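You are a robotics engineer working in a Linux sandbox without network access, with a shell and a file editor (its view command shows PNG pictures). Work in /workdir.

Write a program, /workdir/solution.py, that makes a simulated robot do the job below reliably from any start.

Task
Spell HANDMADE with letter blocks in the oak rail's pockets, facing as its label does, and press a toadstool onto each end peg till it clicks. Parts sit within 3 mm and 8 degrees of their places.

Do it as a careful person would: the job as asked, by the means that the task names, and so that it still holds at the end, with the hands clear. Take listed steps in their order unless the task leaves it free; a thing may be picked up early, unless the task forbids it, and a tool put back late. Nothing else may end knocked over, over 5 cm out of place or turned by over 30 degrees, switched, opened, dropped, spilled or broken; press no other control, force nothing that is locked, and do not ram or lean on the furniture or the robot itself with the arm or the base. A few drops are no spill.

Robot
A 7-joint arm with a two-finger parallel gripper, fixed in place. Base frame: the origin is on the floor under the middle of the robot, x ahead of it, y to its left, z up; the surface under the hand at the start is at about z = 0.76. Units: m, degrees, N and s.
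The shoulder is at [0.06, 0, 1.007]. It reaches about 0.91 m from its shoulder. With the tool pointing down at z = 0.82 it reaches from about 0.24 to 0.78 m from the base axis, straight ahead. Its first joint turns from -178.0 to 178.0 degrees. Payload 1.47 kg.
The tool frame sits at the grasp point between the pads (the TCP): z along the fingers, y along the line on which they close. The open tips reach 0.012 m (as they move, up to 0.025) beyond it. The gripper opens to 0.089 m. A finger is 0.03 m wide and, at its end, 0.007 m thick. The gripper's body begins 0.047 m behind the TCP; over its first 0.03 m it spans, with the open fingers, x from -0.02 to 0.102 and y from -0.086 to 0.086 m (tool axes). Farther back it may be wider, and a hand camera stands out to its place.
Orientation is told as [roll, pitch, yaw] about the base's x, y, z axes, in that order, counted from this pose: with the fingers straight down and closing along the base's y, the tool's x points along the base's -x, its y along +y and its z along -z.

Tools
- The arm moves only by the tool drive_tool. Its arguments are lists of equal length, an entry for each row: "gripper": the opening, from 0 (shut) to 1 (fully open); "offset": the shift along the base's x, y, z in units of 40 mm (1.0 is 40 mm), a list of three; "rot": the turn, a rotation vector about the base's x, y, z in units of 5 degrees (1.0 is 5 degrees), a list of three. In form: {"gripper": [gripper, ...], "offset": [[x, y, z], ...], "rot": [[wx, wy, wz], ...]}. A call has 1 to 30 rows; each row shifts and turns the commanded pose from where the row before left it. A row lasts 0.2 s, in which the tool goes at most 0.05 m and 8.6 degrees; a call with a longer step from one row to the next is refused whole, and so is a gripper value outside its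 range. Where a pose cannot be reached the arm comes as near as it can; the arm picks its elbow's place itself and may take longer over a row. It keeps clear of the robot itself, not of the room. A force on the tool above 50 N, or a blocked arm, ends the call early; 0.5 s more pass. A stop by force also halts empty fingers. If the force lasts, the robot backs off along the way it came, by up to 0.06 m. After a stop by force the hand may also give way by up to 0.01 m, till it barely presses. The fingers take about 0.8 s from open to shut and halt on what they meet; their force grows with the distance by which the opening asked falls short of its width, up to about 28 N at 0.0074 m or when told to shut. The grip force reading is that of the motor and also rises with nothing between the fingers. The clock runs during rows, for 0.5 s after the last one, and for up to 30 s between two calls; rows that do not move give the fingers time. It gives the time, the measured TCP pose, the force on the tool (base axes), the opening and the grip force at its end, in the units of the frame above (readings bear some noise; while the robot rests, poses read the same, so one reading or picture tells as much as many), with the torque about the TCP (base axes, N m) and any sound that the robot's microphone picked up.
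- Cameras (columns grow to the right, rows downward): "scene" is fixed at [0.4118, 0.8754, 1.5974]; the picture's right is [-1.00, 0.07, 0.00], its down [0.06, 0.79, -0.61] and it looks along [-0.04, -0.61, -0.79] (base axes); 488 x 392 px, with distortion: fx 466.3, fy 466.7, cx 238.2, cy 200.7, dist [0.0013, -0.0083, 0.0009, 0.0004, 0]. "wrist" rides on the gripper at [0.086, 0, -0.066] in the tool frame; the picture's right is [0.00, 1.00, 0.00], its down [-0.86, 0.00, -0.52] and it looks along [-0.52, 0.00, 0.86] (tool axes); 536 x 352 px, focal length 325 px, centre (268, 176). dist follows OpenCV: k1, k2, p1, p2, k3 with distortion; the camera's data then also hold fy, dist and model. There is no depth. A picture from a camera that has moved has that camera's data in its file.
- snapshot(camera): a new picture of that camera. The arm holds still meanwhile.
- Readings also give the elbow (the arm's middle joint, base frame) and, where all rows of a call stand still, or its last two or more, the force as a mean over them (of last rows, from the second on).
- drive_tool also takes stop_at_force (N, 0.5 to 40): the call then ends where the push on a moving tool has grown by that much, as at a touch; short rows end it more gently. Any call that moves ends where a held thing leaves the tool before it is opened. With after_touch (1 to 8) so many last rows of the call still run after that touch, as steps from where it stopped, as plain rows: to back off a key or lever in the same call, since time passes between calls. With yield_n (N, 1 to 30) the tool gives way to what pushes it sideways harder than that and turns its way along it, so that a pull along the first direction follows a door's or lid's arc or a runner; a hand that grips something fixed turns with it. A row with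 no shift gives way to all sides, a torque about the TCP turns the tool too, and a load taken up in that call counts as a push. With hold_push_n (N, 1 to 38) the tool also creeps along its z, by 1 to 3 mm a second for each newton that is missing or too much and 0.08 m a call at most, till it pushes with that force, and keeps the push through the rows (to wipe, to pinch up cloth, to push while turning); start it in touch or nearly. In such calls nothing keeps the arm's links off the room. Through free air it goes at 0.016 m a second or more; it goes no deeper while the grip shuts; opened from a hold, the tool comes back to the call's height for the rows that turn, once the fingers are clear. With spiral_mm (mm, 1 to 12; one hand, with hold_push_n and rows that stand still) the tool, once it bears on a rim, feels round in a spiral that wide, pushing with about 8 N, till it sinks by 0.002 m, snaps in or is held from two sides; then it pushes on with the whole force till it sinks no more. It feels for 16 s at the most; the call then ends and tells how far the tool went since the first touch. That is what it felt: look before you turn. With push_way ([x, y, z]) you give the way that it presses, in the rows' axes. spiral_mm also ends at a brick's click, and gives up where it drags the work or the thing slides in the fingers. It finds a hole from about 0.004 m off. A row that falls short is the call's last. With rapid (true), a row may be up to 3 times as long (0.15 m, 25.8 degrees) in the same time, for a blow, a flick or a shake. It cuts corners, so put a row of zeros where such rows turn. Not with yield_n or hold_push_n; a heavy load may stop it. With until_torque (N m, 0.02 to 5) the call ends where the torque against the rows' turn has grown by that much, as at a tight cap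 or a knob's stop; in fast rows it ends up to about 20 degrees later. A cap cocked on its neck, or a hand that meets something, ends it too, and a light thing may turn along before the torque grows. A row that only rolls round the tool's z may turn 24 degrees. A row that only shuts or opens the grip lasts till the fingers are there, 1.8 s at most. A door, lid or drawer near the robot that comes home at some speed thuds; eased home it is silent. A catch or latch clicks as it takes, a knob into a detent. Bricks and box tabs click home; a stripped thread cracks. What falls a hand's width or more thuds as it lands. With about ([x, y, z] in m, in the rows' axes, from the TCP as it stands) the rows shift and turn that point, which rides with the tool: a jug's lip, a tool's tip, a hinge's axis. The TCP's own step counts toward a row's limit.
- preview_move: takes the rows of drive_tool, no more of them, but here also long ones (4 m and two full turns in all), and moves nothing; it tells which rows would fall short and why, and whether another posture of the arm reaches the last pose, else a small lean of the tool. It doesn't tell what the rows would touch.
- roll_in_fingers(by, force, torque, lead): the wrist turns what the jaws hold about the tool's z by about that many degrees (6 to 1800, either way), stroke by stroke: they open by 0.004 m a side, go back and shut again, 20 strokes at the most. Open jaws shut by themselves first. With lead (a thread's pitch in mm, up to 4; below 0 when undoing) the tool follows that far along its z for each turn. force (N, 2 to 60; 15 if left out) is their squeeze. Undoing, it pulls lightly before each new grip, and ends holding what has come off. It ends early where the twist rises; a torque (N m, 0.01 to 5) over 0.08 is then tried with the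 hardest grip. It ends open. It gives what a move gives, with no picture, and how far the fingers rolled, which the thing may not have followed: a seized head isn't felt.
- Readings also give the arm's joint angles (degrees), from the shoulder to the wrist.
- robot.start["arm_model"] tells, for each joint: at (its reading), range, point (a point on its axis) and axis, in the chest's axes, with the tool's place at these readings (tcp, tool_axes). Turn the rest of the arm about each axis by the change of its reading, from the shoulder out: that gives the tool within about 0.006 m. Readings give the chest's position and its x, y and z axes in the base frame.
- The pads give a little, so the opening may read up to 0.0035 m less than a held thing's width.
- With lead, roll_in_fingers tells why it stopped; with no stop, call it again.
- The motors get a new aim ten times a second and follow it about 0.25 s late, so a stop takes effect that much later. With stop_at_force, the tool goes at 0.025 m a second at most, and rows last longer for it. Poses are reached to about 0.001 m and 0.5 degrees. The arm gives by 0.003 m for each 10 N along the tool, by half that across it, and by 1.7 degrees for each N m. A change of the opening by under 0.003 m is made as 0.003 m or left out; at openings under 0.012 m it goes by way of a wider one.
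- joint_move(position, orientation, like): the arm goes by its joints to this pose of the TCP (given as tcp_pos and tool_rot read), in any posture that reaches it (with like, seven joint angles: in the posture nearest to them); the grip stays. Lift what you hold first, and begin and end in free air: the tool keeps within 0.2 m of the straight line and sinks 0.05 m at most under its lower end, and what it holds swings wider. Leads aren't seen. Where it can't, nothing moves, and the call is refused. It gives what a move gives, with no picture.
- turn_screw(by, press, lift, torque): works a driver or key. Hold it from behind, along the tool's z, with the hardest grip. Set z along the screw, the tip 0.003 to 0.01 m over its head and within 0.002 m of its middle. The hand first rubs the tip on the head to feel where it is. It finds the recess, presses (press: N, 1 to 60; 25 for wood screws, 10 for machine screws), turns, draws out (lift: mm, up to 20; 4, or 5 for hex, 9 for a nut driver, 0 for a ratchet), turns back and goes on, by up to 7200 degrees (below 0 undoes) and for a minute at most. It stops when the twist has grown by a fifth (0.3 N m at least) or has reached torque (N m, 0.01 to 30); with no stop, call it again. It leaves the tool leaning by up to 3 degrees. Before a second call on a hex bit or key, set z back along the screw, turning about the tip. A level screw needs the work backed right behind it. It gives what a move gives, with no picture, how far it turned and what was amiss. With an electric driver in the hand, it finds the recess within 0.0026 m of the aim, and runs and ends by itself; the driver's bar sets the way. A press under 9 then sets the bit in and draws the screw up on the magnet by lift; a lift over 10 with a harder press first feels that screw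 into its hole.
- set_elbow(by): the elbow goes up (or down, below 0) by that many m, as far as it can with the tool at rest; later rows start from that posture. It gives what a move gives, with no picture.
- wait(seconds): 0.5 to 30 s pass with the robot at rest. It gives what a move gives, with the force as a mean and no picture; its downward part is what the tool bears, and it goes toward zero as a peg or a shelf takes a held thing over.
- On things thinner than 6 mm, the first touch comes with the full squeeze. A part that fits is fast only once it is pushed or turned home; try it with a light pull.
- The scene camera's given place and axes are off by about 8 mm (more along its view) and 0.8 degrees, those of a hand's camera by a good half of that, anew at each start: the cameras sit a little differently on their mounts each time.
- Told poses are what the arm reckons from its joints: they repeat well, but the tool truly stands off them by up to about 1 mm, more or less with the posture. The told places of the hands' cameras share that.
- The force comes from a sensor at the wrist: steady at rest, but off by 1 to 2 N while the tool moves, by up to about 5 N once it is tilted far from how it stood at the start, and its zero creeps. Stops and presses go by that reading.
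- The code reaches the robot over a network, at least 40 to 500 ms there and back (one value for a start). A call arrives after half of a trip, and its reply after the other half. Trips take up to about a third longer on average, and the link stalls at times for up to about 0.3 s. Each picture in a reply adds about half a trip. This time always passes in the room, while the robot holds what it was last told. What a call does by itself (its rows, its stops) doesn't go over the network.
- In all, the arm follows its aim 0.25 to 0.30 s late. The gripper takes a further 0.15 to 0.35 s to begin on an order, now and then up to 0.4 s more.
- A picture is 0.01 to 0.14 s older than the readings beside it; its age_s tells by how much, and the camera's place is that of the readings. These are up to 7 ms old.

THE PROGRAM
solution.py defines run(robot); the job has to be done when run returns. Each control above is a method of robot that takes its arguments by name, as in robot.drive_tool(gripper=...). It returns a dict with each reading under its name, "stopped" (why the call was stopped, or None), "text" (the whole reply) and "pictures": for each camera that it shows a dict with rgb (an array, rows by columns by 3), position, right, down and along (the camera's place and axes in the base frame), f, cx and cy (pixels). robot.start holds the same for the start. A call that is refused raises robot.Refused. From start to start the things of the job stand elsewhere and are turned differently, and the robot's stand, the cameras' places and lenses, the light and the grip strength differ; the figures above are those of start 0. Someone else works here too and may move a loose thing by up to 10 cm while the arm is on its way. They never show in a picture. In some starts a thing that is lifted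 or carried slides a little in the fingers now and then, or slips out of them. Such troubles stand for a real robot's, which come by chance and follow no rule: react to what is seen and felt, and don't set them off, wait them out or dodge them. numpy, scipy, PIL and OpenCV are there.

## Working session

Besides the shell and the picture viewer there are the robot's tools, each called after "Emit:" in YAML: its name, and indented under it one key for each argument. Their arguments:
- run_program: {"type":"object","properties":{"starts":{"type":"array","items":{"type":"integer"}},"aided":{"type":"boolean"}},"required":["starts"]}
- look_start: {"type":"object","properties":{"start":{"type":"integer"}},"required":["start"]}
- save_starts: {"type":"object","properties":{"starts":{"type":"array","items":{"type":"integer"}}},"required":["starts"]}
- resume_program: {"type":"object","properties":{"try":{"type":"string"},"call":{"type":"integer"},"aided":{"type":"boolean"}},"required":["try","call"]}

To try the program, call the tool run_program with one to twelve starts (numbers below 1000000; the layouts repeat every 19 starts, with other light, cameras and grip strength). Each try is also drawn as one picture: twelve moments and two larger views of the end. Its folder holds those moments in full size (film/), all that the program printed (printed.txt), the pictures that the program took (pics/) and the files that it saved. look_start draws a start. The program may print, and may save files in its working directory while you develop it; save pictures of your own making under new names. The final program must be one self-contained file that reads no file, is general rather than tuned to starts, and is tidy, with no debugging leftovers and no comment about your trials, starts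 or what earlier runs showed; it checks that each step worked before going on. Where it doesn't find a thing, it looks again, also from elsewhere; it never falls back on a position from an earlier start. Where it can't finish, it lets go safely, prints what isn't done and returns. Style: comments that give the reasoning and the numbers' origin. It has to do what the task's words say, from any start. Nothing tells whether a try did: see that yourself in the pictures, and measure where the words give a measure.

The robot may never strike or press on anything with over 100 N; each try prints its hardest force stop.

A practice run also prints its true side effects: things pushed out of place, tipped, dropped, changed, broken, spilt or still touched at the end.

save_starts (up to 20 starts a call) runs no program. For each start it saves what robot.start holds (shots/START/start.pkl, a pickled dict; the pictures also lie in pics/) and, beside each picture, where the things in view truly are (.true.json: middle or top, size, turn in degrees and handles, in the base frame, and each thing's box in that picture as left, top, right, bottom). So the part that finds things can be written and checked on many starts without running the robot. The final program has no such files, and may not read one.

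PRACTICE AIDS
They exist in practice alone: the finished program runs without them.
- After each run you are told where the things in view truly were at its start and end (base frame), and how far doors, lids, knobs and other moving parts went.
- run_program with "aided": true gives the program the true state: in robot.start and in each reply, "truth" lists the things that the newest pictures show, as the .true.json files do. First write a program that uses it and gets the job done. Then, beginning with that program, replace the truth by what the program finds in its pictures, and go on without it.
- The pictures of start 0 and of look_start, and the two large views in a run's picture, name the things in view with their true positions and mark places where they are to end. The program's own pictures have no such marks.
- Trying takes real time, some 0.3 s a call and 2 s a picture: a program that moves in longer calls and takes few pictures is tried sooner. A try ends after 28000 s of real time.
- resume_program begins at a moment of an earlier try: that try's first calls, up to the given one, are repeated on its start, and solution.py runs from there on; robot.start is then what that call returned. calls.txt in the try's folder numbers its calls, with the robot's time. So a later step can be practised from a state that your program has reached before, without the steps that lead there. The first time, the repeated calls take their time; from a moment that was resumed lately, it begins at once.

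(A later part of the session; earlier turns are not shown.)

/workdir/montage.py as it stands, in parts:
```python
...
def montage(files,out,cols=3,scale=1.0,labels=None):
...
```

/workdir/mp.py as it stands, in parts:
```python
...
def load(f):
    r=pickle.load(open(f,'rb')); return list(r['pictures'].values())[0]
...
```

```bash
cd /workdir && cat src/c_view.py src/d_rail.py
```

```text
# ---------------------------------------------------------------- pictures

CLOTH = np.array([1.165, 1.0, 0.47])   # the cloth's colour over its green; serves as white balance


def ramp(values, zero, one):
    return np.clip((values - zero) / (one - zero), 0, 1)


def box_distance(points, solid):
    """Signed distance of points from a box, negative inside."""
    frame, half = solid
    gap = np.abs((points - frame[:3, 3]) @ frame[:3, :3]) - half
    return np.linalg.norm(np.maximum(gap, 0), axis=-1) + np.minimum(gap.max(axis=-1), 0)


class View:
    """One picture with its camera's pose, and the fingers that stand in it."""

    def __init__(self, picture, mount=np.eye(4), fingers=()):
        u, _, vt = np.linalg.svd(np.array([picture[key] for key in ("right", "down", "along")]).T)
        self.told = pose(u @ vt, picture["position"])
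        self.frame = self.told @ mount
        self.fingers = list(fingers)
        self.focal = picture["f"]
        self.matrix = np.array([[self.focal, 0, picture["cx"]],
                                [0, picture.get("fy", self.focal), picture["cy"]], [0, 0, 1]])
        rgb = np.asarray(picture["rgb"], np.float32) / 255
        if picture.get("dist") is not None:
            rgb = cv2.undistort(rgb, self.matrix, np.asarray(picture["dist"], float))
        self.size = np.array(rgb.shape[1::-1])
        # The lens blurs in linear light, so only there does an edge's steepest point stay put.
        self.light = cv2.GaussianBlur(rgb ** 2.2, (0, 0), 0.7)
        self.rgb = cv2.GaussianBlur(rgb, (0, 0), 0.6)
        hue, saturation, value = cv2.split(cv2.cvtColor(self.rgb, cv2.COLOR_RGB2HSV))
        cloth = (abs(hue - 50) < 14) & (saturation > 0.4) & (value > 0.25) & (value < 0.97)
        if cloth.sum() > 2000:
            seen = np.median(self.rgb[cloth], axis=0)
            self.rgb *= np.clip(CLOTH * seen[1] / seen, 0.85, 1.15).astype(np.float32)
        self.hsv = cv2.cvtColor(self.rgb, cv2.COLOR_RGB2HSV)
        # White ink on any of the paints stands out in the weakest colour channel.
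        self.ink = np.log(self.rgb.min(axis=2) + 0.06)
        self.masks = {}

    @property
    def place(self):
        return self.frame[:3, 3]

    def project(self, points):
        rays = ((points - self.place) @ self.frame[:3, :3]) @ self.matrix.T
        return rays[..., :2] / np.maximum(rays[..., 2:], 1e-3)

    def rays(self, pixels):
        pixels = np.asarray(pixels, float)
        flat = np.concatenate([pixels, np.ones_like(pixels[..., :1])], axis=-1)
        return unit(flat @ np.linalg.inv(self.matrix).T @ self.frame[:3, :3].T)

    def on_level(self, pixels, height):
        rays = self.rays(pixels)
        return self.place + rays * (height - self.place[2]) / np.minimum(rays[..., 2:], -0.05)

    @staticmethod
    def sample(image, pixels):
        flat = np.clip(pixels, -10, 2000).astype(np.float32).reshape(-1, pixels.shape[-2], 2)
        values = cv2.remap(image, flat, None, cv2.INTER_LINEAR, borderMode=cv2.BORDER_REPLICATE)
        return values.reshape(pixels.shape[:-1] + image.shape[2:])

    def shows(self, points, others=(), border=3.0, margin=0.0012):
        """Which points lie in the picture and are not hidden by a finger or one of the other boxes."""
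        pixels = self.project(points)
        shown = ((pixels > border) & (pixels < self.size - 1 - border)).all(axis=-1)
        shown &= (points - self.place) @ self.frame[:3, 2] > 0.03
        for frame, half in self.fingers + list(others):
            start = (self.place - frame[:3, 3]) @ frame[:3, :3]
            way = (points - self.place) @ frame[:3, :3] + 1e-12
            low, high = (-half - margin - start) / way, (half + margin - start) / way
            enter, leave = np.minimum(low, high).max(axis=-1), np.maximum(low, high).min(axis=-1)
            shown &= ~((enter < leave) & (enter < 1) & (leave > 0))
        return shown

    def uncovered(self, others=(), margin=0.002):
        """The pixels that neither a finger nor one of the other boxes takes up."""
        mask = np.ones(self.size[::-1], np.float32)
        for frame, half in self.fingers + list(others):
            corners = apply(frame, CORNERS * (half + margin))
            if ((corners - self.place) @ self.frame[:3, 2]).min() > 0.005:
                cv2.fillConvexPoly(mask, cv2.convexHull(self.project(corners).astype(np.int32)), 0)
        return mask

    def flatten(self, image, plane, span, cell):
        """The image laid onto the xy plane of a frame, over +-span; columns run along x, rows along y."""
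        count = np.round(np.asarray(span) / cell).astype(int)
        local = inverse(self.frame) @ plane @ pose(place=[*(-count * cell), 0])
        warp = self.matrix @ np.column_stack([local[:3, 0] * cell, local[:3, 1] * cell, local[:3, 3]])
        return cv2.warpPerspective(image, warp, tuple(2 * count + 1), flags=cv2.INTER_LINEAR | cv2.WARP_INVERSE_MAP)

    def paint(self, name):
        """How much each pixel looks like one of the PAINTS, from 0 to 1."""
        if name not in self.masks:
            (hue_from, hue_to, soft), (pale, full), (dark, bright) = PAINTS[name]
            hue, saturation, value = cv2.split(self.hsv)
            off = abs((hue - (hue_from + hue_to) / 2 + 180) % 360 - 180) - (hue_to - hue_from) / 2
            self.masks[name] = (ramp(off, soft, 0) * ramp(saturation, pale, full)
                                * ramp(value, dark, bright)).astype(np.float32)
        return self.masks[name]


class Edges:
    """Where a picture shows the edges of a model.

    Each model point comes with the outward normal of the plane through its edge and the
    camera. `offsets` is how many pixels further out the edge was seen, and `gradients` how
    many pixels the point goes outward per metre that it moves."""

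    def __init__(self, view, points, normals, reach, inside=None, darker=None):
        self.points = points
        across = (normals @ view.frame[:3, :3])[:, :2]
        depth = (points - view.place) @ view.frame[:3, 2]
        self.gradients = normals * (view.focal / depth / np.linalg.norm(across, axis=1))[:, None]
        self.offsets, self.found = np.zeros(len(points)), np.zeros(len(points), bool)
        if not len(points):
            return
        steps = np.arange(-reach - 2, reach + 2.01, 0.5)
        pixels = view.project(points)[:, None] + steps[:, None] * unit(across)[:, None]
        colours = view.sample(view.rgb, pixels)
        change = colours[:, 5:-3] - colours[:, 3:-5]
        strength = np.linalg.norm(change, axis=2)
        if darker is not None:
            strength[darker] *= change[darker].sum(axis=2) > 0
        appeal = np.sqrt(strength) * np.exp(-0.3 * (steps[4:-4] / reach) ** 2)
        if inside is not None:
            paint = view.sample(inside, pixels)
            appeal *= (0.2 + paint[:, :-8]) * (1.3 - paint[:, 8:])
        rows, best = np.arange(len(points)), appeal.argmax(axis=1)
        # Within a pixel of that choice, the steepest point in linear light is the edge.
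        light = view.sample(view.light, pixels)
        level = np.sqrt(light[rows, best + 2] + light[rows, best + 6] + 0.01)
        slope = np.linalg.norm((light[:, 2:] - light[:, :-2]) / level[:, None], axis=2)
        near = best[:, None] + np.arange(1, 6)
        peak = near[rows, slope[rows[:, None], near].argmax(axis=1)]
        before, at, after = (slope[rows, peak + k] for k in (-1, 0, 1))
        bend = np.minimum(before - 2 * at + after, -1e-9)
        self.offsets = steps[peak + 1] + 0.5 * np.clip(0.5 * (before - after) / bend, -1, 1)
        self.found = (strength[rows, best] > 0.018) & (at >= before) & (at >= after)

    def by_motion(self, centre, axes):
        """Pixels per shift (m) and turn (radians) of the model about a centre, in the given axes."""
        return np.hstack([self.gradients @ axes, np.cross(self.points - centre, self.gradients) @ axes])

    def agreeing(self, within=1.0):
        return self.found & (abs(self.offsets) < within)


def solve(rows, offsets, state, sigma, tolerance):
    """The step that best explains the offsets, with outliers weighed down and a prior on state + step.

    An edge point counts as good to 0.5 px: neighbours share their errors."""
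    step = np.zeros(len(state))
    for scale in (3, 2, 1, 1):
        weights = 4 / (1 + ((offsets - rows @ step) / (scale * tolerance)) ** 2)
        scaled = rows * sigma
        normal = scaled.T @ (scaled * weights[:, None]) + np.eye(len(state))
        step = sigma * np.linalg.solve(normal, scaled.T @ (weights * offsets) - state / sigma)
    return step


def moved(frame, step, axes):
    return pose(turn(np.degrees(axes @ step[3:])) @ frame[:3, :3], frame[:3, 3] + axes @ step[:3])


def freedom(shifts, turns):
    """How far a fit may go from its first guess: millimetres and degrees."""
    return np.r_[np.array(shifts) / 1000, np.radians(turns)]


def fit(frame, measure, sigma, reaches, axes=np.eye(3)):
    """Move a frame until its model's edges lie on those seen; also gives the edges of the result."""
    state = np.zeros(6)
    for reach in reaches:
        edges = measure(frame, reach)
        rows = np.concatenate([e.by_motion(frame[:3, 3], axes)[e.found] for e in edges])
        offsets = np.concatenate([e.offsets[e.found] for e in edges])
        step = solve(rows, offsets, state, sigma, max(0.4, reach / 5))
        frame, state = moved(frame, step, axes), state + step
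    return frame, measure(frame, 2)


def support(edges):
    """Share and number of the model's visible edge points that the pictures bear out."""
    agree = np.concatenate([e.agreeing() for e in edges])
    return agree.sum() / max(len(agree), 1), int(agree.sum())


# ---------------------------------------------------------------- seeing the rail

def rectangle(middle_x, size, spacing):
    """Points along a rectangle's sides with their outward normals."""
    rows = []
    for axis, side in itertools.product((0, 1), (-1, 1)):
        length = size[1 - axis] - 0.005
        for along in np.linspace(-length / 2, length / 2, max(3, int(length / spacing))):
            point, normal = np.array([middle_x, 0.0, 0.0]), np.zeros(3)
            point[axis] += side * size[axis] / 2
            point[1 - axis] += along
            normal[axis] = side
            rows.append(np.r_[point, normal])
    return np.array(rows)


POCKET_RIMS = np.concatenate([rectangle(x, POCKET, 0.004) for x in POCKET_X])
RAIL_RIMS = np.concatenate([POCKET_RIMS, rectangle(0, RAIL, 0.005)])


def rail_edges(view, rail, reach, others=()):
    points, outward = apply(rail, RAIL_RIMS[:, :3]), RAIL_RIMS[:, 3:] @ rail[:3, :3].T
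    normals = unit(np.cross(np.cross(UP, outward), points - view.place))
    normals *= np.sign((normals * outward).sum(axis=1))[:, None]
    shown = view.shows(points, others, border=reach + 2, margin=0.002)
    in_pocket = np.arange(len(points)) < len(POCKET_RIMS)
    return Edges(view, points[shown], normals[shown], reach, darker=in_pocket[shown])


def match_rail(view, guess, span, yaws, cell, others=(), margin=0.002):
    """Slide a drawing of the rail over the picture laid flat at the rail's height.

    Pockets count by their dark insides, the outline by any change of colour, the top by
    being wooden. Returns (score, frame); a whole rail in plain view scores about 1.2."""
    half = np.round((RAIL[:2] / 2 + 0.008) / cell).astype(int)
    x, y = np.meshgrid(*(np.arange(-n, n + 1) * cell for n in half))
    pocket_x = abs(x[..., None] - POCKET_X).min(axis=2)
    pockets = ramp(pocket_x - POCKET[0] / 2, cell, -cell) * ramp(abs(y) - POCKET[1] / 2, cell, -cell)
    top = ramp(abs(x) - RAIL[0] / 2, cell, -cell) * ramp(abs(y) - RAIL[1] / 2, cell, -cell)
    drawings = [-np.gradient(pockets, axis=1), -np.gradient(pockets, axis=0),
                abs(np.gradient(top, axis=1)), abs(np.gradient(top, axis=0)), top - pockets]
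    drawings = [(weight * d / abs(d).sum()).astype(np.float32)
                for weight, d in zip((0.5, 0.4, 0.25, 0.4, 0.6), drawings)]
    # Where the picture could show a part of the drawing and doesn't, that counts against the place.
    drawings.append(-0.3 * sum(abs(d) for d in drawings))
    layers = np.dstack([np.log(view.rgb + 0.05), view.paint("wood")])
    valid = view.uncovered(others, margin)
    best = (-np.inf, guess)
    for yaw in yaws:
        plane, extent = guess @ pose(rot_z(yaw)), half * cell + span
        flat = view.flatten(layers, plane, extent, cell)
        seen = cv2.erode(view.flatten(valid, plane, extent, cell), np.ones((5, 5))) > 0.99
        slopes = [cv2.Sobel(flat[..., :3], -1, *order) / 8 for order in ((1, 0), (0, 1))]
        features = [np.clip(s.mean(axis=2) / 0.1, -1, 1) for s in slopes]
        features += [np.clip(np.linalg.norm(s, axis=2) / 0.15, 0, 1) for s in slopes]
        features += [flat[..., 3], np.float32(1)]
        score = sum(cv2.matchTemplate(f * seen, d, cv2.TM_CCORR) for f, d in zip(features, drawings))
        _, peak, _, at = cv2.minMaxLoc(score)
        if peak > best[0]:
            shift = (np.array(at) - (np.array(score.shape[::-1]) - 1) / 2) * cell
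            best = (peak, plane @ pose(place=[*shift, 0]))
    return best


def search_rail(view, level):
    """The best place for the rail anywhere in a picture."""
    middle = view.on_level(view.size / 2, level)
    _, rail = match_rail(view, pose(place=middle), 0.5, np.arange(-90, 90, 3.0), 0.004)
    return match_rail(view, rail, 0.05, np.arange(-3, 3.1, 0.75), 0.002)


def count_pockets(views, rail):
    """One view of a part of the rail can be off by whole pockets; all views together settle it."""
    places = [rail @ pose(place=[k * (POCKET_X[1] - POCKET_X[0]), 0, 0]) for k in range(-3, 4)]
    return max(places, key=lambda p: sum(match_rail(v, p, 0.018, [0], 0.003, margin=0.007)[0] for v in views))


def calibrate(views, rail):
    """Find the rail's pose and the wrist camera's true mount together, from views on all sides.

    The mount's priors are the task's (5 mm, more along its view, and 0.6 degrees). Each view also gets a small error
    of its own, since the arm stands up to 1 mm off the pose that it tells."""
    used, sightings = [], []
    for view in views:
        _, seen = match_rail(view, rail, 0.02, (-1.5, 0, 1.5), 0.0015, margin=0.007)
        seen, edges = fit(seen, lambda frame, reach, v=view: [rail_edges(v, frame, reach)],
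                          freedom((8, 8, 8), (0.7, 0.7, 1.5)), (8, 6, 4, 3, 2))
        share, count = support(edges)
        if share > 0.6 and count > 70:
            used.append(view)
            sightings.append((edges[0], seen))
    mount, slips = np.eye(4), [np.eye(4) for _ in used]
    sigma = np.r_[freedom((50, 50, 1.0), (0.1, 0.1, 5)), freedom((5, 5, 9), (0.6, 0.6, 0.6)),
                  np.tile(freedom((0.4, 0.4, 0.4), (0.05, 0.05, 0.05)), len(used))]
    state = np.zeros(len(sigma))
    for reach in (None, None, 3, 2, 2) if used else ():
        rows, offsets = [], []
        for k, view in enumerate(used):
            camera = view.told @ mount @ slips[k]
            if reach:
                view.frame = camera
                edges = rail_edges(view, rail, reach)
                seen, gap = rail, 0.0
            else:
                # At first the edges are those of the view's own fit, which may lie many pixels off.
                edges, seen = sightings[k]
                expected = apply(view.frame @ inverse(camera) @ rail @ inverse(seen), edges.points)
                gap = (edges.gradients * (edges.points - expected)).sum(axis=1)
            block = np.zeros((len(edges.points), len(sigma)))
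            block[:, :6] = edges.by_motion(seen[:3, 3], np.eye(3))
            block[:, 6:12] = block[:, 12 + 6 * k:18 + 6 * k] = -edges.by_motion(view.place, view.frame[:3, :3])
            good = edges.found if reach else edges.agreeing()
            rows.append(block[good])
            offsets.append((edges.offsets + gap)[good])
        step = solve(np.concatenate(rows), np.concatenate(offsets), state, sigma, 0.4 if reach else 3.0)
        state += step
        rail = moved(rail, step[:6], np.eye(3))
        mount, *slips = [f @ moved(np.eye(4), s, np.eye(3)) for f, s in zip([mount] + slips, step[6:].reshape(-1, 6))]
    for view in views:
        view.frame = view.told @ mount
    return pose(rot_z(heading(rail[:3, 0])), rail[:3, 3]), mount, len(used)


def label_contrast(views, rail, side):
    """How much paler than the bare wood beside it the middle of a long side looks, or None if unseen.

    The label covers +-0.1 m along the rail, from 9 to 33 mm under the top."""
    x, z = np.meshgrid(np.arange(-0.2, 0.2, 0.004), (-0.016, -0.021, -0.026))
    points = apply(rail, np.stack([x, np.full_like(x, side * RAIL[1] / 2), z], axis=-1))
    middle, beside = [], []
    for view in views:
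        facing = unit(view.place - points) @ rail[:3, 1] * side > 0.2
        shown = view.shows(points) & facing
        saturation = view.sample(view.hsv, view.project(points))[..., 1]
        middle += list(saturation[shown & (abs(x) < 0.09)])
        beside += list(saturation[shown & (abs(x) > 0.11)])
    return np.median(beside) - np.median(middle) if min(len(middle), len(beside)) > 40 else None
```

```bash
cd /workdir && cat src/e_parts.py lib.py exp_survey.py t9.py
```

```text
# ---------------------------------------------------------------- seeing blocks and toadstools

ON_TABLE = freedom((6, 6, 0.3), (0.05, 0.05, 10))


def outline(view, hull):
    """Points 2.5 px apart along the silhouette of a convex body, with their outward normals."""
    pixels = view.project(hull)
    order = cv2.convexHull(pixels.astype(np.float32), returnPoints=False).ravel()
    order = np.r_[order, order[0]]
    along = np.r_[0, np.cumsum(np.linalg.norm(np.diff(pixels[order], axis=0), axis=1))]
    at = np.arange(0.01, along[-1], max(2.5, along[-1] / 150))
    piece = np.searchsorted(along, at) - 1
    sides = np.diff(hull[order], axis=0)[piece]
    points = hull[order[piece]] + sides * ((at - along[piece]) / np.diff(along)[piece])[:, None]
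    normals = unit(np.cross(sides, points - view.place))
    return points, normals * np.sign(((points - hull.mean(axis=0)) * normals).sum(axis=1))[:, None]


def creases(view, frame):
    """Points along those edges of a block where two faces meet that both look at the camera."""
    eye = apply(inverse(frame), view.place)
    facing = abs(eye) - BLOCK / 2 > 0.2 * norm(eye)
    points, normals = [np.zeros((0, 3))], [np.zeros((0, 3))]
    for axis in range(3):
        if facing[axis - 1] and facing[axis - 2]:
            line = np.tile(np.sign(eye) * (BLOCK / 2 - 0.00045), (8, 1))
            line[:, axis] = np.linspace(-0.35, 0.35, 8) * BLOCK[axis]
            points.append(apply(frame, line))
            normals.append(unit(np.cross(frame[:3, axis], points[-1] - view.place)))
    return np.concatenate(points), np.concatenate(normals)


def silhouette(view, hull):
    return cv2.convexHull(np.clip(view.project(hull), -2000, 2000).astype(np.float32))


def part_edges(view, kind, frame, reach, others=()):
    def seen(points, normals, paint):
        shown = view.shows(points, others, border=reach + 1)
        return Edges(view, points[shown], normals[shown], reach, inside=paint and view.paint(paint))

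    if kind != TOADSTOOL:
        edges = [seen(*outline(view, apply(frame, BLOCK_HULL)), kind)]
        return edges + [seen(*creases(view, frame), None)] * (reach <= 4)
    cap = apply(frame, CAP_HULL)
    points, normals = outline(view, apply(frame, STEM_HULL))
    shape = silhouette(view, cap)
    clear = np.array([cv2.pointPolygonTest(shape, tuple(map(float, p)), True) < -3 for p in view.project(points)])
    return [seen(*outline(view, cap), kind), seen(points[clear], normals[clear], "stem")]


def fit_part(views, kind, frame, sigma, reaches=(4, 3, 2), others=(), axes=np.eye(3)):
    """The part's pose by its edges, and the share and number of edge points that agree."""
    def measure(guess, reach):
        return [e for view in views for e in part_edges(view, kind, guess, reach, others)]

    frame, edges = fit(frame, measure, sigma, reaches, axes)
    return (frame, *support(edges))


def glyph_match(view, kind, plane, scale, slack):
    """How well the letter is found on a plane within some cells of its middle, and where."""
    cell = GLYPH_CELL * scale
    patch = view.flatten(view.ink, plane, [(GLYPH_HALF + slack) * cell] * 2, cell)
    glyph = GLYPHS[kind]
    _, match, _, at = cv2.minMaxLoc(cv2.matchTemplate(patch, glyph, cv2.TM_CCOEFF_NORMED))
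    # Grain on a blank face may look like anything, but it is faint: ink is at least 0.12 lighter.
    contrast = match * patch[at[1]:at[1] + len(glyph), at[0]:at[0] + len(glyph)].std() / glyph.std()
    return match * ramp(contrast, 0.03, 0.12), (np.array(at) - slack) * cell


def read_letters(view, kind, frame, others=()):
    """For each flip and lettered face: the weighted match of the letter there, and the weight."""
    readings = np.zeros((len(FLIPS), len(FACES), 2))
    for (i, flip), (j, (face, scale)) in itertools.product(enumerate(FLIPS), enumerate(FACES)):
        plane = frame @ flip @ face
        sight = view.place - plane[:3, 3]
        # A letter that is squeezed to under 6 px can't be read; from 12 px on it is plain.
        weight = ramp(0.015 * scale * view.focal * (sight @ plane[:3, 2]) / (sight @ sight), 6, 12)
        spots = np.array(list(itertools.product((-1, 0, 1), (-1, 0, 1), (0,)))) * 0.008 * scale
        if weight > 0 and view.shows(apply(plane, spots), others).all():
            readings[i, j] = weight * glyph_match(view, kind, plane, scale, 2)[0], weight
    return readings


def letter_evidence(readings):
    """For each flip: above 0 where letters are seen as they should be, below 0 where a face is blank."""
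    match, weight = readings[..., 0], readings[..., 1]
    return ((match - 0.45 * weight) / np.maximum(weight, 1)).sum(axis=1)


def painted_hull(kind):
    return CAP_HULL if kind == TOADSTOOL else BLOCK_HULL


class Cover:
    """Compares a part's silhouette with the places where a picture shows its paint."""

    def __init__(self, view, kind, others=()):
        self.view, self.hull = view, painted_hull(kind)
        self.open = view.uncovered(others, margin=0.0005)
        paint = view.paint(kind)
        # Letters and dots belong to the painted body too.
        pale = ramp(view.hsv[..., 1], 0.5, 0.4) * ramp(view.ink - cv2.erode(view.ink, np.ones((15, 15))), 0.1, 0.25)
        enclosed = cv2.morphologyEx(paint, cv2.MORPH_CLOSE, np.ones((15, 15)))
        self.paint = np.maximum(paint, np.minimum(enclosed, pale)).astype(np.float32) * self.open

    def __call__(self, frame):
        """Pixels of the silhouette: those with the paint, those in open view, and all."""
        shape = silhouette(self.view, apply(frame, self.hull))
        low = np.clip(shape.min(axis=0)[0], 0, self.view.size).astype(int)
        high = np.clip(shape.max(axis=0)[0] + 2, 0, self.view.size).astype(int)
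        area = max(cv2.contourArea(shape), 1.0)
        if (high <= low).any() or (frame[:3, 3] - self.view.place) @ self.view.frame[:3, 2] < 0.05:
            return 0.0, 0.0, area
        inside = np.zeros((high - low)[::-1], np.float32)
        cv2.fillConvexPoly(inside, np.round((shape - low) * 16).astype(np.int32), 1, shift=4)
        window = np.s_[low[1]:high[1], low[0]:high[0]]
        return float((inside * self.paint[window]).sum()), float((inside * self.open[window]).sum()), area


def dotted(view, frame):
    """Whether a red cap bears white dots, which tells it from spools, pens and the red block."""
    shape = silhouette(view, apply(frame, CAP_HULL * 0.92))
    inside = np.zeros(view.size[::-1], np.uint8)
    cv2.fillConvexPoly(inside, np.round(shape).astype(np.int32), 1)
    if not inside.any():
        return False
    white = (view.ink > np.median(view.ink[inside > 0]) + 0.3) & (inside > 0)
    sizes = cv2.connectedComponentsWithStats(white.astype(np.uint8))[2][1:, cv2.CC_STAT_AREA] / inside.sum()
    return ((sizes > 0.003) & (sizes < 0.08)).sum() >= 2 and white.sum() < 0.3 * inside.sum()


def peaks(image, least, spacing):
    tops = (image == cv2.dilate(image, np.ones((spacing, spacing)))) & (image > least)
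    rows, columns = np.nonzero(tops)
    return np.column_stack([columns, rows])[np.argsort(-image[rows, columns])]


def standing_guesses(view, kind, table, others):
    """Places where a part of this kind may stand upright on the table."""
    height = TOADSTOOL_HEIGHT if kind == TOADSTOOL else BLOCK[2]
    level = table + (0.7 * height if kind == TOADSTOOL else height)
    plane, span, cell = pose(place=view.on_level(view.size / 2, level)), np.array([0.4, 0.4]), 0.002
    free = view.uncovered(others)
    paint = view.flatten(view.paint(kind) * free, plane, span, cell)
    if kind == TOADSTOOL:
        score = cv2.GaussianBlur(paint, (0, 0), 5) - 0.6 * cv2.GaussianBlur(paint, (0, 0), 12)
        spots = peaks(score, 0.25, 9)
    else:
        ink = view.flatten(view.ink, plane, span, cell)
        blot = cv2.GaussianBlur(ink, (0, 0), 2.2) - cv2.GaussianBlur(ink, (0, 0), 4.5)
        unexplained = view.flatten(free, plane, span, cell) > 0.5
        spots = peaks(blot * (cv2.GaussianBlur(paint, (0, 0), 7) > 0.15) * unexplained, 0.015, 7)
    for spot in spots[:12]:
        place = apply(plane, [*(spot * cell - span), 0])
        if kind == TOADSTOOL:
            yield pose(place=[*place[:2], table + height / 2])
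            continue
        tries = [(*glyph_match(view, kind, pose(rot_z(yaw), place), 1.0, 7), yaw) for yaw in range(0, 360, 10)]
        match, shift, yaw = max(tries, key=lambda t: t[0])
        if match > 0.62:
            yield pose(rot_z(yaw), place) @ pose(place=[*shift, -height / 2])


def standing_parts(view, table, others):
    """The upright parts in a picture, other than those in the given boxes, as (kind, frame)."""
    found = []
    for kind in [*STROKES, TOADSTOOL]:
        for guess in standing_guesses(view, kind, table, others):
            frame, share, count = fit_part([view], kind, guess, ON_TABLE, (5, 4, 3, 2), others)
            painted, shown, _ = Cover(view, kind, others)(frame)
            if kind == TOADSTOOL:
                marked = 0.4 if share > 0.7 and dotted(view, frame) else 0
            else:
                marked = letter_evidence(read_letters(view, kind, frame, others))[:2].max()
            if marked > 0.15 and share > 0.5 and count > 25 and painted > 0.4 * shown:
                found.append((marked + share + painted / shown, kind, frame))
    kept = []
    for _, kind, frame in sorted(found, key=lambda f: -f[0]):
        if all(norm((frame - other)[:2, 3]) > 0.02 for _, other in kept):
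            kept.append((kind, frame))
    return kept


import glob,pickle,sys,time
for f in sorted(glob.glob('/workdir/src/*.py'),key=lambda f:(f.split('/')[-1].split('_')[0])): exec(compile(open(f).read(),f,'exec'))
np.set_printoptions(suppress=True,precision=2,linewidth=200)
cv2.setNumThreads(1)
NAMES={'red':'H','blue':'A','green':'N','orange':'D','purple':'M','pink':'E','teal':'F','black':'W','wooden':'toadstool'}
def true_things(tr):
    return [(NAMES[t['name'].split()[0]],pose(rot_z(t['yaw']),np.array(t['centre'])),t) for t in tr if 'letter' in t['name'] or 'toad' in t['name']]
def true_rail(tr):
    r=[t for t in tr if 'rail' in t['name']][0]; return pose(rot_z(r['yaw']),[*r['centre'][:2],0.8])
import pickle,time
def run(robot):
    arm=Arm(robot)
    out=open('log.txt','w')
    rail=[t for t in robot.start['truth'] if 'rail' in t['name']][0]
    F=pose(rot_z(rail['yaw']),[*rail['centre'][:2],0.76]); ry=rail['yaw']
    log=[]
    def show(tag,goal):
        e=arm.tool[:3,3]-goal[:3,3]; w=turn_of(arm.tool[:3,:3]@goal[:3,:3].T)
        print(tag,arm.reply['time'],'err',np.round(e*1000,1),np.round(w,2),'polar',np.round(arm.polar(goal),2),'slack %.3f'%arm.slack(goal)[1],arm.reply['joint angles'],arm.reply['stopped'],file=out)
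    def look(tag,x,y,z,b,pitch,d):
        tg=apply(F,[x,y,z])
        best=None
        for dp in (0,10,-10,20):
          for db in (0,15,-15,30,-30):
            for side in (0,10,20,30):
                T=camera_aim(tg,ry+b+db,pitch+dp,d)
                az=heading(tg-arm.shoulder)
                L=pose(turn(rot_z(az)@[0,-side,0]))
                T=pose(place=tg)@L@pose(place=-tg)@T
                c=abs(dp)+abs(db)+side*0.8
                if arm.reaches(T,0.015) and (best is None or c<best[0]): best=(c,T)
        if best is None: print(tag,'none',file=out); return
        T=best[1]
        s=arm.go(T,rest=1); show(tag+' c%d'%best[0],T)
        r=robot.snapshot(camera='wrist'); log.append((tag,r['pictures']['wrist'],r['truth'],arm.tool))
    look('s0',0.30,-0.04,0.04,0,28,0.36)
    look('s1',0.05,-0.04,0.04,0,28,0.36)
    look('s2',-0.22,-0.04,0.04,0,28,0.36)
    look('c0',-0.12,0,0.036,0,31,0.19)
    look('label',0,-0.035,0.02,50,40,0.26)
    look('c1',0.14,0,0.036,0,31,0.19)
    look('c2',0.14,0,0.036,-90,25,0.24)
    look('s3',0.22,-0.04,0.04,-180,28,0.36)
    look('s4',-0.05,-0.04,0.04,-180,28,0.36)
    look('s5',-0.30,-0.04,0.04,-180,28,0.36)
    look('c3',-0.14,0,0.036,-180,31,0.19)
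    pickle.dump((robot.start['pictures'],robot.start['truth'],log),open('survey.pkl','wb'))
from lib import *
import collections
tot=collections.Counter();errs=[];t=time.time();nv=0
for f in sorted(glob.glob('runs/*/survey.pkl'))[int(sys.argv[1])::2]:
    p,t0,log=pickle.load(open(f,'rb'));r,m=pickle.load(open(f.replace('survey','cal2'),'rb'))
    seen=collections.Counter();allt={}
    for l in log:
        for k,F,_ in true_things(l[2]): allt[(k,tuple(np.round(F[:2,3]/.01)))]=(k,F)
    uniq=[]
    for k,F in allt.values():
        if not any(k==a and norm(F[:3,3]-b[:3,3])<.01 for a,b in uniq): uniq.append((k,F))
    ev={}
    for l in log:
        v=View(l[1],m,finger_boxes(.089,l[3]));nv+=1
        got=standing_parts(v,r[2,3]-.04,[rail_box(r)]);hit=set()
        for k,F in got:
            c=[i for i,(a,b) in enumerate(uniq) if a==k and norm(F[:3,3]-b[:3,3])<.008]
            if not c: print('FALSE',f[9:-11],l[0],k,v.project(F[:3,3]));continue
            i=c[0];seen[i]+=1;hit.add(i);T=uniq[i][1]
            if k!=TOADSTOOL:
                dy=heading((inverse(T)@F)[:3,0])
                if abs(dy)>90: F=F@FLIPS[1];dy=heading((inverse(T)@F)[:3,0])
                ev[i]=ev.get(i,0)+read_letters(v,k,F,[rail_box(r)]+[s for j,(a,b) in enumerate(uniq) if j!=i for s in solids(a,b)])
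            else: dy=0
            errs.append([k==TOADSTOOL,*(F[:3,3]-T[:3,3])*1000,dy])
        for i,(k,T) in enumerate(uniq):
            P=apply(T,hull_points(k))
            if i not in hit and v.shows(P,[rail_box(r)]+[s for j,(a,b) in enumerate(uniq) if j!=i for s in solids(a,b)]).mean()>.9 and norm(T[:3,3]-v.place)<.42: print('miss',f[9:-11],l[0],k,np.round(v.project(T[:3,3])),'%.2f'%norm(T[:3,3]-v.place))
    print(f[9:-11],' '.join('%s%d'%(k[0],seen[i])+('(%.2f/%.2f)'%(letter_evidence(ev[i])[0],letter_evidence(ev[i])[0]-letter_evidence(ev[i])[1:].max()) if i in ev else '') for i,(k,_) in enumerate(uniq)))
e=np.array(errs);print('per view %.2fs'%((time.time()-t)/nv),[np.percentile(abs(e[e[:,0]==k,1:]),[50,95,100],axis=0).T.ravel() for k in(0,1)])
```

View /workdir/start0/pics/000_scene.png

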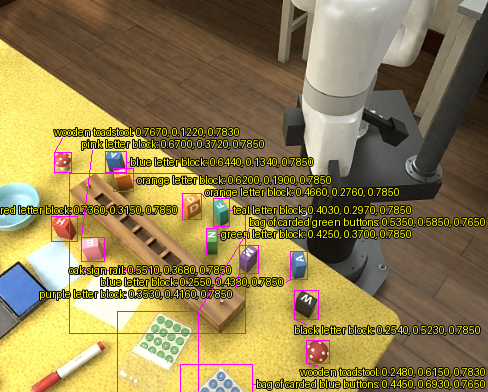

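```bash
cd /workdir && cat montage.py mp.py; ls runs/003_start0 runs/005_start0 runs/006_start1; cat runs/006_start1/log.txt; cat exp2.py explib.py | head -150; nproc; free -g
```

```text
import sys,cv2,numpy as np
def montage(files,out,cols=3,scale=1.0,labels=None):
    ims=[]
    for i,f in enumerate(files):
        im=cv2.imread(f) if isinstance(f,str) else f
        im=cv2.resize(im,None,fx=scale,fy=scale,interpolation=cv2.INTER_CUBIC if scale>1 else cv2.INTER_AREA)
        if labels: cv2.putText(im,str(labels[i]),(5,18),cv2.FONT_HERSHEY_SIMPLEX,0.6,(0,255,255),2)
        ims.append(im)
    h=max(i.shape[0] for i in ims);w=max(i.shape[1] for i in ims)
    rows=(len(ims)+cols-1)//cols
    M=np.zeros((rows*h,cols*w,3),np.uint8)
    for k,im in enumerate(ims):
        M[k//cols*h:k//cols*h+im.shape[0],k%cols*w:k%cols*w+im.shape[1]]=im
    cv2.imwrite(out,M)
if __name__=='__main__':
    montage(sys.argv[4:],sys.argv[1],int(sys.argv[2]),float(sys.argv[3]),[f.split('/')[-1][:-4] for f in sys.argv[4:]])
import sys,pickle,cv2
from montage import montage
def load(f):
    r=pickle.load(open(f,'rb')); return list(r['pictures'].values())[0]
if __name__=='__main__':
    d=sys.argv[1]; names=sys.argv[4:]
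    montage([load(f'{d}/{n}.pkl')['rgb'][:,:,::-1].copy() for n in names],'v/a.png',int(sys.argv[2]),float(sys.argv[3]),names)
runs/003_start0:
b1.pkl
b2.pkl
b3.pkl
b4.pkl
b4s.pkl
calls.txt
closed.pkl
film
film.png
label.pkl
over.pkl
pics
printed.txt
r1.pkl
r2.pkl
r3.pkl
r4.pkl
solution.py
t1.pkl
t2.pkl

runs/005_start0:
calls.txt
film
film.png
log.pkl
log.txt
pics
printed.txt
solution.py

runs/006_start1:
cal2.pkl
calls.txt
film
film.png
log.txt
pics
printed.txt
solution.py
survey.pkl
s0 c0 2.0 err [ 0.4 -0.6 -0.5] [ 0.01  0.14 -0.19] polar [  0.42  25.91   1.05   3.06   0.94 -72.91] slack 0.200 [56.4, -13.1, -28.9, 115.7, -3.3, 76.8, -103.8] None
s1 c0 4.1 err [-0.2 -0.1 -0.4] [-0.07  0.07 -0.09] polar [   0.42   60.83    1.05    3.05   -0.98 -107.83] slack 0.207 [67.1, -12.8, -7.1, 117.4, 1.6, 74.4, -73.2] None
s2 c0 6.3 err [ 0.  -0.   0.2] [-0.07  0.07 -0.09] polar [   0.56   88.02    1.05    2.26   -2.26 -135.02] slack 0.094 [83.7, 15.0, 4.0, 85.5, 1.3, 77.4, -45.7] None
c0 c0 8.4 err [ 0.8  0.  -0.5] [0.   0.14 0.1 ] polar [ 4.9000e-01  7.0020e+01  8.9000e-01  1.8000e-01 -9.0000e-02 -1.1702e+02] slack 0.214 [71.1, 8.9, -1.3, 119.0, 0.6, 52.0, -63.7] None
label c0 10.7 err [-0.1 -0.7 -0.2] [-0.01  0.1   0.1 ] polar [  0.37  64.57   0.93  -7.74  -4.19 -61.57] slack 0.326 [73.4, -18.6, -4.8, 143.7, -12.0, 51.8, -107.0] None
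c1 c0 13.0 err [ 0.7 -0.4  0.4] [-0.15 -0.14 -0.2 ] polar [ 4.400e-01  3.817e+01  8.900e-01  2.000e-01  2.000e-02 -8.517e+01] slack 0.262 [56.8, -0.2, -18.7, 130.2, -0.1, 50.0, -94.6] None
c2 c0 16.3 err [ 0.5  0.3 -0.6] [-0.   -0.14  0.09] polar [   0.46   36.92    0.94    0.66   -6.17 -173.92] slack 0.250 [52.0, -3.7, -15.1, 127.6, -0.5, 49.7, -5.9] None
s3 c0 19.6 err [ 0.4 -0.5 -0.7] [0.21 0.06 0.01] polar [   0.45   14.5     1.05   -2.81   -1.53 -241.5 ] slack 0.182 [42.7, -7.2, -25.3, 111.3, -5.9, 73.9, 66.1] None
s4 c0 21.9 err [ 0.5 -0.7 -1.4] [ 0.14 -0.    0.11] polar [   0.4    50.76    1.05   -3.17    0.43 -277.76] slack 0.213 [54.0, -14.8, -1.5, 119.4, -3.5, 75.9, 100.4] None
s5 c0 24.1 err [ 0.5 -0.3 -0.9] [ 0.14 -0.    0.11] polar [   0.5    80.42    1.05   -2.54    1.94 -307.42] slack 0.128 [65.9, 5.9, 16.6, 96.8, -4.2, 79.5, 130.2] None
c3 c0 26.0 err [ 0.5 -0.4 -1.5] [-0.14  0.    0.1 ] polar [ 4.9000e-01  6.9580e+01  8.9000e-01 -1.8000e-01  9.0000e-02 -2.9658e+02] slack 0.215 [63.6, 8.9, 6.2, 119.3, -1.4, 52.1, 117.5] None
import pickle,time
def run(robot):
    arm=Arm(robot); out=open('log.txt','w'); log=[]
    T=robot.start['truth']
    F=pose(rot_z(-46.69),[0.55018,0.36812,0.76])
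    def show(tag):
        r=arm.reply; p=apply(inverse(F),arm.tool[:3,3])*1000
        extra=[l for l in r['text'].split('\n') if not l.startswith(('time','tcp','tool_rot','wrist_f','torque','gripper_','joint','elbow','chest'))]
        print(tag,r['time'],np.round(p,1),r['tool_rot'],'F',r['wrist_force'],r['torque'],'w',r['gripper_width'],r['gripper_force'],extra,file=out)
    def snap(tag,name):
        r=robot.snapshot(camera='wrist'); log.append((tag,r['pictures']['wrist'],r['truth'],arm.tool))
        for t in r['truth']:
            if name in t['name']: print('   ',tag,t['name'],np.round(apply(inverse(F),t['centre'])*1000,1),t['yaw'],t['tilt'],file=out)
    def P(p,z,yaw): return pose(rot_z(yaw)@DOWN,[p[0],p[1],z])
    # toadstool
    tp=[0.2485,0.615]
    arm.go(P(tp,0.88,-46.7),opening=0.06); snap('t0','toad')
    arm.go(P(tp,0.797,-46.7)); arm.grip(0); show('grip'); snap('t1','toad')
    peg=apply(F,[-0.203,0,0])
    arm.go(P(tp,0.87,-46.7),P(peg,0.87,-46.7),P(peg,0.856,-46.7),rest=1); show('above'); snap('t2','toad')
    arm.go(P(peg,0.83,-46.7),stop_at_force=5,step=0.004); show('touch'); snap('t3','toad')
    for f in (8,14,20,28):
        arm.drive([[0,0,0]]*6,[[0,0,0]]*6,hold_push_n=f); show('push%d'%f); snap('p%d'%f,'toad')
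    arm.aim=arm.tool
    arm.grip(0.06); arm.go(P(peg,0.90,-46.7)); snap('t4','toad'); snap('t4','rail')
    # blocks with offsets
    for name,k,off in (('green l',2,(0.0,0.0)),('purple',4,(0.002,0.0015)),('teal',5,(0,-0.002))):
        b=[t for t in T if name in t['name']][0]
        y=min([b['yaw']+a for a in (0,180,-180,-360)],key=lambda v:abs(v+65))
        arm.go(P(arm.aim[:3,3],0.90,heading(-arm.aim[:3,0])),P(b['centre'],0.88,y),opening=0.04)
        arm.go(P(b['centre'],0.808,y)); arm.grip(0); show('grip'); snap('g',name)
        q=apply(F,[(k-3.5)*0.044+off[0],off[1],0])
        arm.go(P(b['centre'],0.88,y),P(q,0.88,-46.7),P(q,0.852,-46.7),rest=1); show('above'); snap('a',name)
        arm.go(P(q,0.83,-46.7),stop_at_force=3,step=0.004); show('touch'); snap('b',name)
        arm.drive([[0,0,0]]*2,[[0,0,0]]*2,hold_push_n=8,spiral_mm=4); show('spiral'); snap('c',name)
        arm.aim=arm.tool
        arm.grip(0.04); arm.go(shifted(arm.aim,UP*0.06)); snap('d',name); snap('d','rail')
    # is the rail loose
    q=apply(F,[0.1,-0.06,0]);q2=apply(F,[0.1,-0.03,0])
    arm.go(P(q,0.9,-46.7),P(q,0.80,-46.7),opening=0)
    arm.go(P(q2,0.80,-46.7),stop_at_force=20,step=0.004); show('side'); arm.go(P(q,0.80,-46.7),P(q,0.9,-46.7)); snap('e','rail')
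    pickle.dump(log,open('log.pkl','wb'))
import numpy as np, pickle, time, cv2
from scipy.spatial.transform import Rotation as Rot
DOWN=np.diag([-1.,1,-1])
def Rz(a): return Rot.from_euler('z',a,degrees=True).as_matrix()
def Ry(a): return Rot.from_euler('y',a,degrees=True).as_matrix()
def Rx(a): return Rot.from_euler('x',a,degrees=True).as_matrix()
def toolR(rpy): return Rot.from_euler('xyz',rpy,degrees=True).as_matrix()@DOWN
class A:
    def __init__(s,robot):
        s.r=robot; s.last=robot.start; s.g=1.0; s.n=0
    @property
    def p(s): return np.array(s.last['tcp_pos'])
    @property
    def R(s): return toolR(s.last['tool_rot'])
    def show(s,tag,t0):
        l=s.last
        print(tag,'t',l['time'],l['tcp_pos'],l['tool_rot'],'F',l['wrist_force'],'w',l['gripper_width'],l['gripper_force'],'q',l['joint angles'],l['stopped'],list(l.get('pictures',{})),'real %.1f'%(time.time()-t0))
    def move(s,p,R=None,g=None,step=0.04,rstep=7,verbose=False,**kw):
        if g is not None: s.g=g
        R=s.R if R is None else R
        d=np.array(p)-s.p; w=Rot.from_matrix(R@s.R.T).as_rotvec(degrees=True)
        n=int(max(1,np.ceil(np.linalg.norm(d)/step),np.ceil(np.linalg.norm(w)/rstep)))
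        t0=time.time()
        s.last=s.r.drive_tool(gripper=[s.g]*n,offset=[(d/n/0.04).tolist()]*n,rot=[(w/n/5).tolist()]*n,**kw)
        s.show('move->%s'%np.round(p,4),t0)
        if verbose: print(s.last['text'])
    def grip(s,g):
        s.g=g;t0=time.time()
        s.last=s.r.drive_tool(gripper=[g],offset=[[0,0,0]],rot=[[0,0,0]]); s.show('grip',t0)
    def snap(s,name,cam='wrist'):
        t0=time.time()
        r=s.r.snapshot(camera=cam)
        pickle.dump(r,open(f'{name}.pkl','wb'))
        print('snap',name,list(r),'real %.1f'%(time.time()-t0)) if s.n==0 else None
        s.n+=1
        return r
2
               total        used        free      shared  buff/cache   available
Mem:               3           0           3           0           0           3
Swap:              0           0           0
```

```bash
cd /workdir && cat runs/005_start0/log.txt | cut -c1-260 && python3 -c "
import pickle
from montage import montage
log=pickle.load(open('runs/005_start0/log.pkl','rb'))
print([l[0] for l in log])
sel=[0,1,2,3,8,10,11,12,14]
montage([log[i][1]['rgb'][:,:,::-1].copy() for i in sel],'v/a.png',3,1.0,[log[i][0] for i in sel])
"
```

```text
    t0 wooden toadstool [-386.9  -50.5   23. ] -46.0 0
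    t0 wooden toadstool [327.8 -11.1  23. ] 44.0 0
grip 5.3 [-386.4  -50.7   36.8] [-0.2, 0.0, -46.5] F [0.0, 0.0, 0.1] [0.01, 0.0, 0.0] w 0.0376 28.0 ['mean force: [0.0, -0.05, 0.1]']
    t1 wooden toadstool [-386.9  -50.5   24. ] -46.0 0
    t1 wooden toadstool [327.8 -11.1  23. ] 44.0 0
above 7.9 [-2.027e+02  2.000e-01  9.610e+01] [-0.2, 0.0, -46.5] F [0.0, 0.1, 0.0] [-0.01, 0.01, 0.0] w 0.0376 27.7 []
    t2 wooden toadstool [-2.031e+02  2.000e-01  8.300e+01] -46.0 0
    t2 wooden toadstool [327.8 -11.1  23. ] 44.0 0
touch 10.2 [-203.1    0.4   78.4] [-0.2, 0.0, -46.5] F [0.1, -0.3, 1.3] [0.01, 0.03, 0.0] w 0.0376 27.9 ["stopped in row 7: the force on the tool changed by as much as was asked; the commanded pose now lies on the row's line, as far along as the tool got"]
    t3 wooden toadstool [-203.8    0.8   65. ] -46.0 1
    t3 wooden toadstool [327.8 -11.1  23. ] 44.0 0
push8 12.3 [-202.7    0.7   78.1] [0.0, 0.2, -46.5] F [-0.2, -1.3, 8.3] [-0.01, 0.1, 0.01] w 0.0376 28.4 ['mean force: [-0.25, -1.22, 6.43]']
    p8 wooden toadstool [-203.1    1.6   65. ] -46.0 1
    p8 wooden toadstool [327.8 -11.1  23. ] 44.0 0
push14 14.3 [-202.7    0.9   77.8] [0.1, 0.1, -46.5] F [-1.9, -3.9, 14.2] [-0.09, 0.15, 0.01] w 0.0376 28.4 ['mean force: [-1.59, -3.31, 12.73]']
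    p14 wooden toadstool [-203.1    1.6   65. ] -46.0 1
    p14 wooden toadstool [327.8 -11.1  23. ] 44.0 0
push20 16.4 [-202.6    1.2   75.5] [0.3, 0.1, -46.5] F [-4.2, -6.9, 19.3] [-0.1, 0.12, 0.02] w 0.0376 27.7 ['mean force: [-3.66, -6.21, 17.73]', 'heard: snap']
    p20 wooden toadstool [-203.1    1.6   64. ] -46.0 1
    p20 wooden toadstool [327.8 -11.1  23. ] 44.0 0
push28 18.4 [-203.5    1.4   65. ] [0.3, 0.1, -46.5] F [-6.3, -8.5, 25.5] [-0.28, 0.16, -0.02] w 0.0372 27.5 ['mean force: [-5.35, -7.67, 20.92]']
    p28 wooden toadstool [-203.1    1.6   63. ] -46.0 1
    p28 wooden toadstool [327.8 -11.1  23. ] 44.0 0
    t4 wooden toadstool [-202.4    0.9   64. ] -46.0 0
    t4 wooden toadstool [327.8 -11.1  23. ] 44.0 0
    t4 oak sign rail [ 0.6  0.5 25. ] -47.0 0
grip 28.5 [-86.9 -90.9  30.2] [-0.5, -0.3, -93.1] F [-0.1, 0.0, 0.1] [0.03, 0.01, 0.01] w 0.022 28.1 ['mean force: [0.01, -0.04, 0.14]']
    g green letter block [-87.9 -90.5  25. ] 87.0 0
above 31.5 [-65.5  -1.   73.6] [-0.3, 0.2, -47.1] F [0.0, 0.1, -0.4] [-0.03, -0.01, 0.0] w 0.022 28.3 []
    a green letter block [-67.2  -1.5  69. ] 133.0 0
touch 32.9 [-65.8  -0.9  70.2] [-0.3, 0.2, -47.1] F [0.2, -0.1, -0.1] [0.01, 0.03, 0.0] w 0.022 27.7 ["stopped in row 3: the force on the tool changed by as much as was asked; the commanded pose now lies on the row's line, as far along as the tool got"]
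    b green letter block [-66.5  -0.8  65. ] 133.0 0
spiral 41.1 [-55.    1.1  65.6] [0.3, -0.2, -47.6] F [4.0, 3.8, 4.7] [0.12, 0.06, 0.1] w 0.022 27.8 ['mean force: [-0.42, -0.93, 7.11]', 'the tool went since the first touch: [0.0075, -0.0065, 0.0]']
    c green letter block [-56.    1.7  60. ] 132.0 0
    d green letter block [-54.6   3.1  55. ] 133.0 8
    d oak sign rail [ 9.1  0.8 25. ] -47.0 0
grip 49.9 [-169.3 -115.1   42.6] [-0.6, 0.0, -133.4] F [0.0, -0.2, 0.2] [0.01, 0.0, -0.01] w 0.022 28.3 ['mean force: [0.04, -0.17, 0.29]']
    g purple letter block [-169.4 -109.9   25. ] 47.0 0
above 53.7 [24.5 -2.3 86.2] [-0.4, 0.1, -47.1] F [-0.1, -0.1, -0.2] [0.02, -0.01, -0.01] w 0.022 28.4 []
    a purple letter block [19.8 -2.5 69. ] 133.0 0
touch 55.2 [24.4 -2.1 82.7] [-0.4, 0.1, -47.1] F [-0.1, -0.1, 0.4] [0.0, -0.01, 0.0] w 0.022 27.6 ["stopped in row 3: the force on the tool changed by as much as was asked; the commanded pose now lies on the row's line, as far along as the tool got"]
    b purple letter block [19.1 -1.8 65. ] 133.0 0
spiral 72.6 [25.3 -2.5 82.7] [0.0, 0.0, -47.5] F [0.0, 0.8, 8.4] [0.03, 0.11, 0.01] w 0.022 28.3 ['mean force: [0.05, -0.43, 7.72]', 'the tool went since the first touch: [0.0, -0.001, 0.0]']
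    c purple letter block [19.8 -2.5 65. ] 133.0 0
    d purple letter block [19.8 -2.5 65. ] 133.0 0
    d oak sign rail [ 9.1  0.8 25. ] -47.0 0
grip 80.3 [ -48.6 -158.1   41.8] [-0.6, 0.0, -64.2] F [0.2, -0.1, 0.4] [0.03, 0.01, 0.01] w 0.022 28.1 ['mean force: [0.13, -0.16, 0.2]']
    g teal letter block [ -49.9 -158.    25. ] -64.0 1
above 83.0 [66.4 -3.7 85. ] [-0.5, 0.0, -46.0] F [0.0, -0.3, -0.1] [0.04, 0.0, 0.01] w 0.022 27.8 []
    a teal letter block [65.2 -3.9 68. ] -46.0 1
touch 84.4 [66.5 -3.7 82. ] [-0.5, 0.0, -46.0] F [0.1, -0.1, 0.2] [-0.02, 0.01, 0.0] w 0.022 28.3 ["stopped in row 3: the force on the tool changed by as much as was asked; the commanded pose now lies on the row's line, as far along as the tool got"]
    b teal letter block [65.2 -3.9 65. ] -46.0 1
spiral 101.8 [66.8 -3.8 81.8] [-0.1, 0.1, -46.7] F [0.7, 1.6, 7.9] [0.11, -0.01, 0.01] w 0.022 27.7 ['mean force: [0.05, -0.44, 7.67]', 'the tool went since the first touch: [-0.0002, -0.0006, 0.0]']
    c teal letter block [65.2 -3.9 65. ] -47.0 0
    d teal letter block [65.2 -3.9 65. ] -47.0 0
    d oak sign rail [ 9.1  0.8 25. ] -47.0 0
side 109.2 [102.7 -35.1  34. ] [0.0, 0.0, -46.2] F [-2.6, -4.6, 2.4] [0.29, -0.19, -0.03] w 0.0 22.4 []
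    e oak sign rail [10.8 17.1 25. ] -43.0 0
['t0', 't1', 't2', 't3', 'p8', 'p14', 'p20', 'p28', 't4', 't4', 'g', 'a', 'b', 'c', 'd', 'd', 'g', 'a', 'b', 'c', 'd', 'd', 'g', 'a', 'b', 'c', 'd', 'd', 'e']
```

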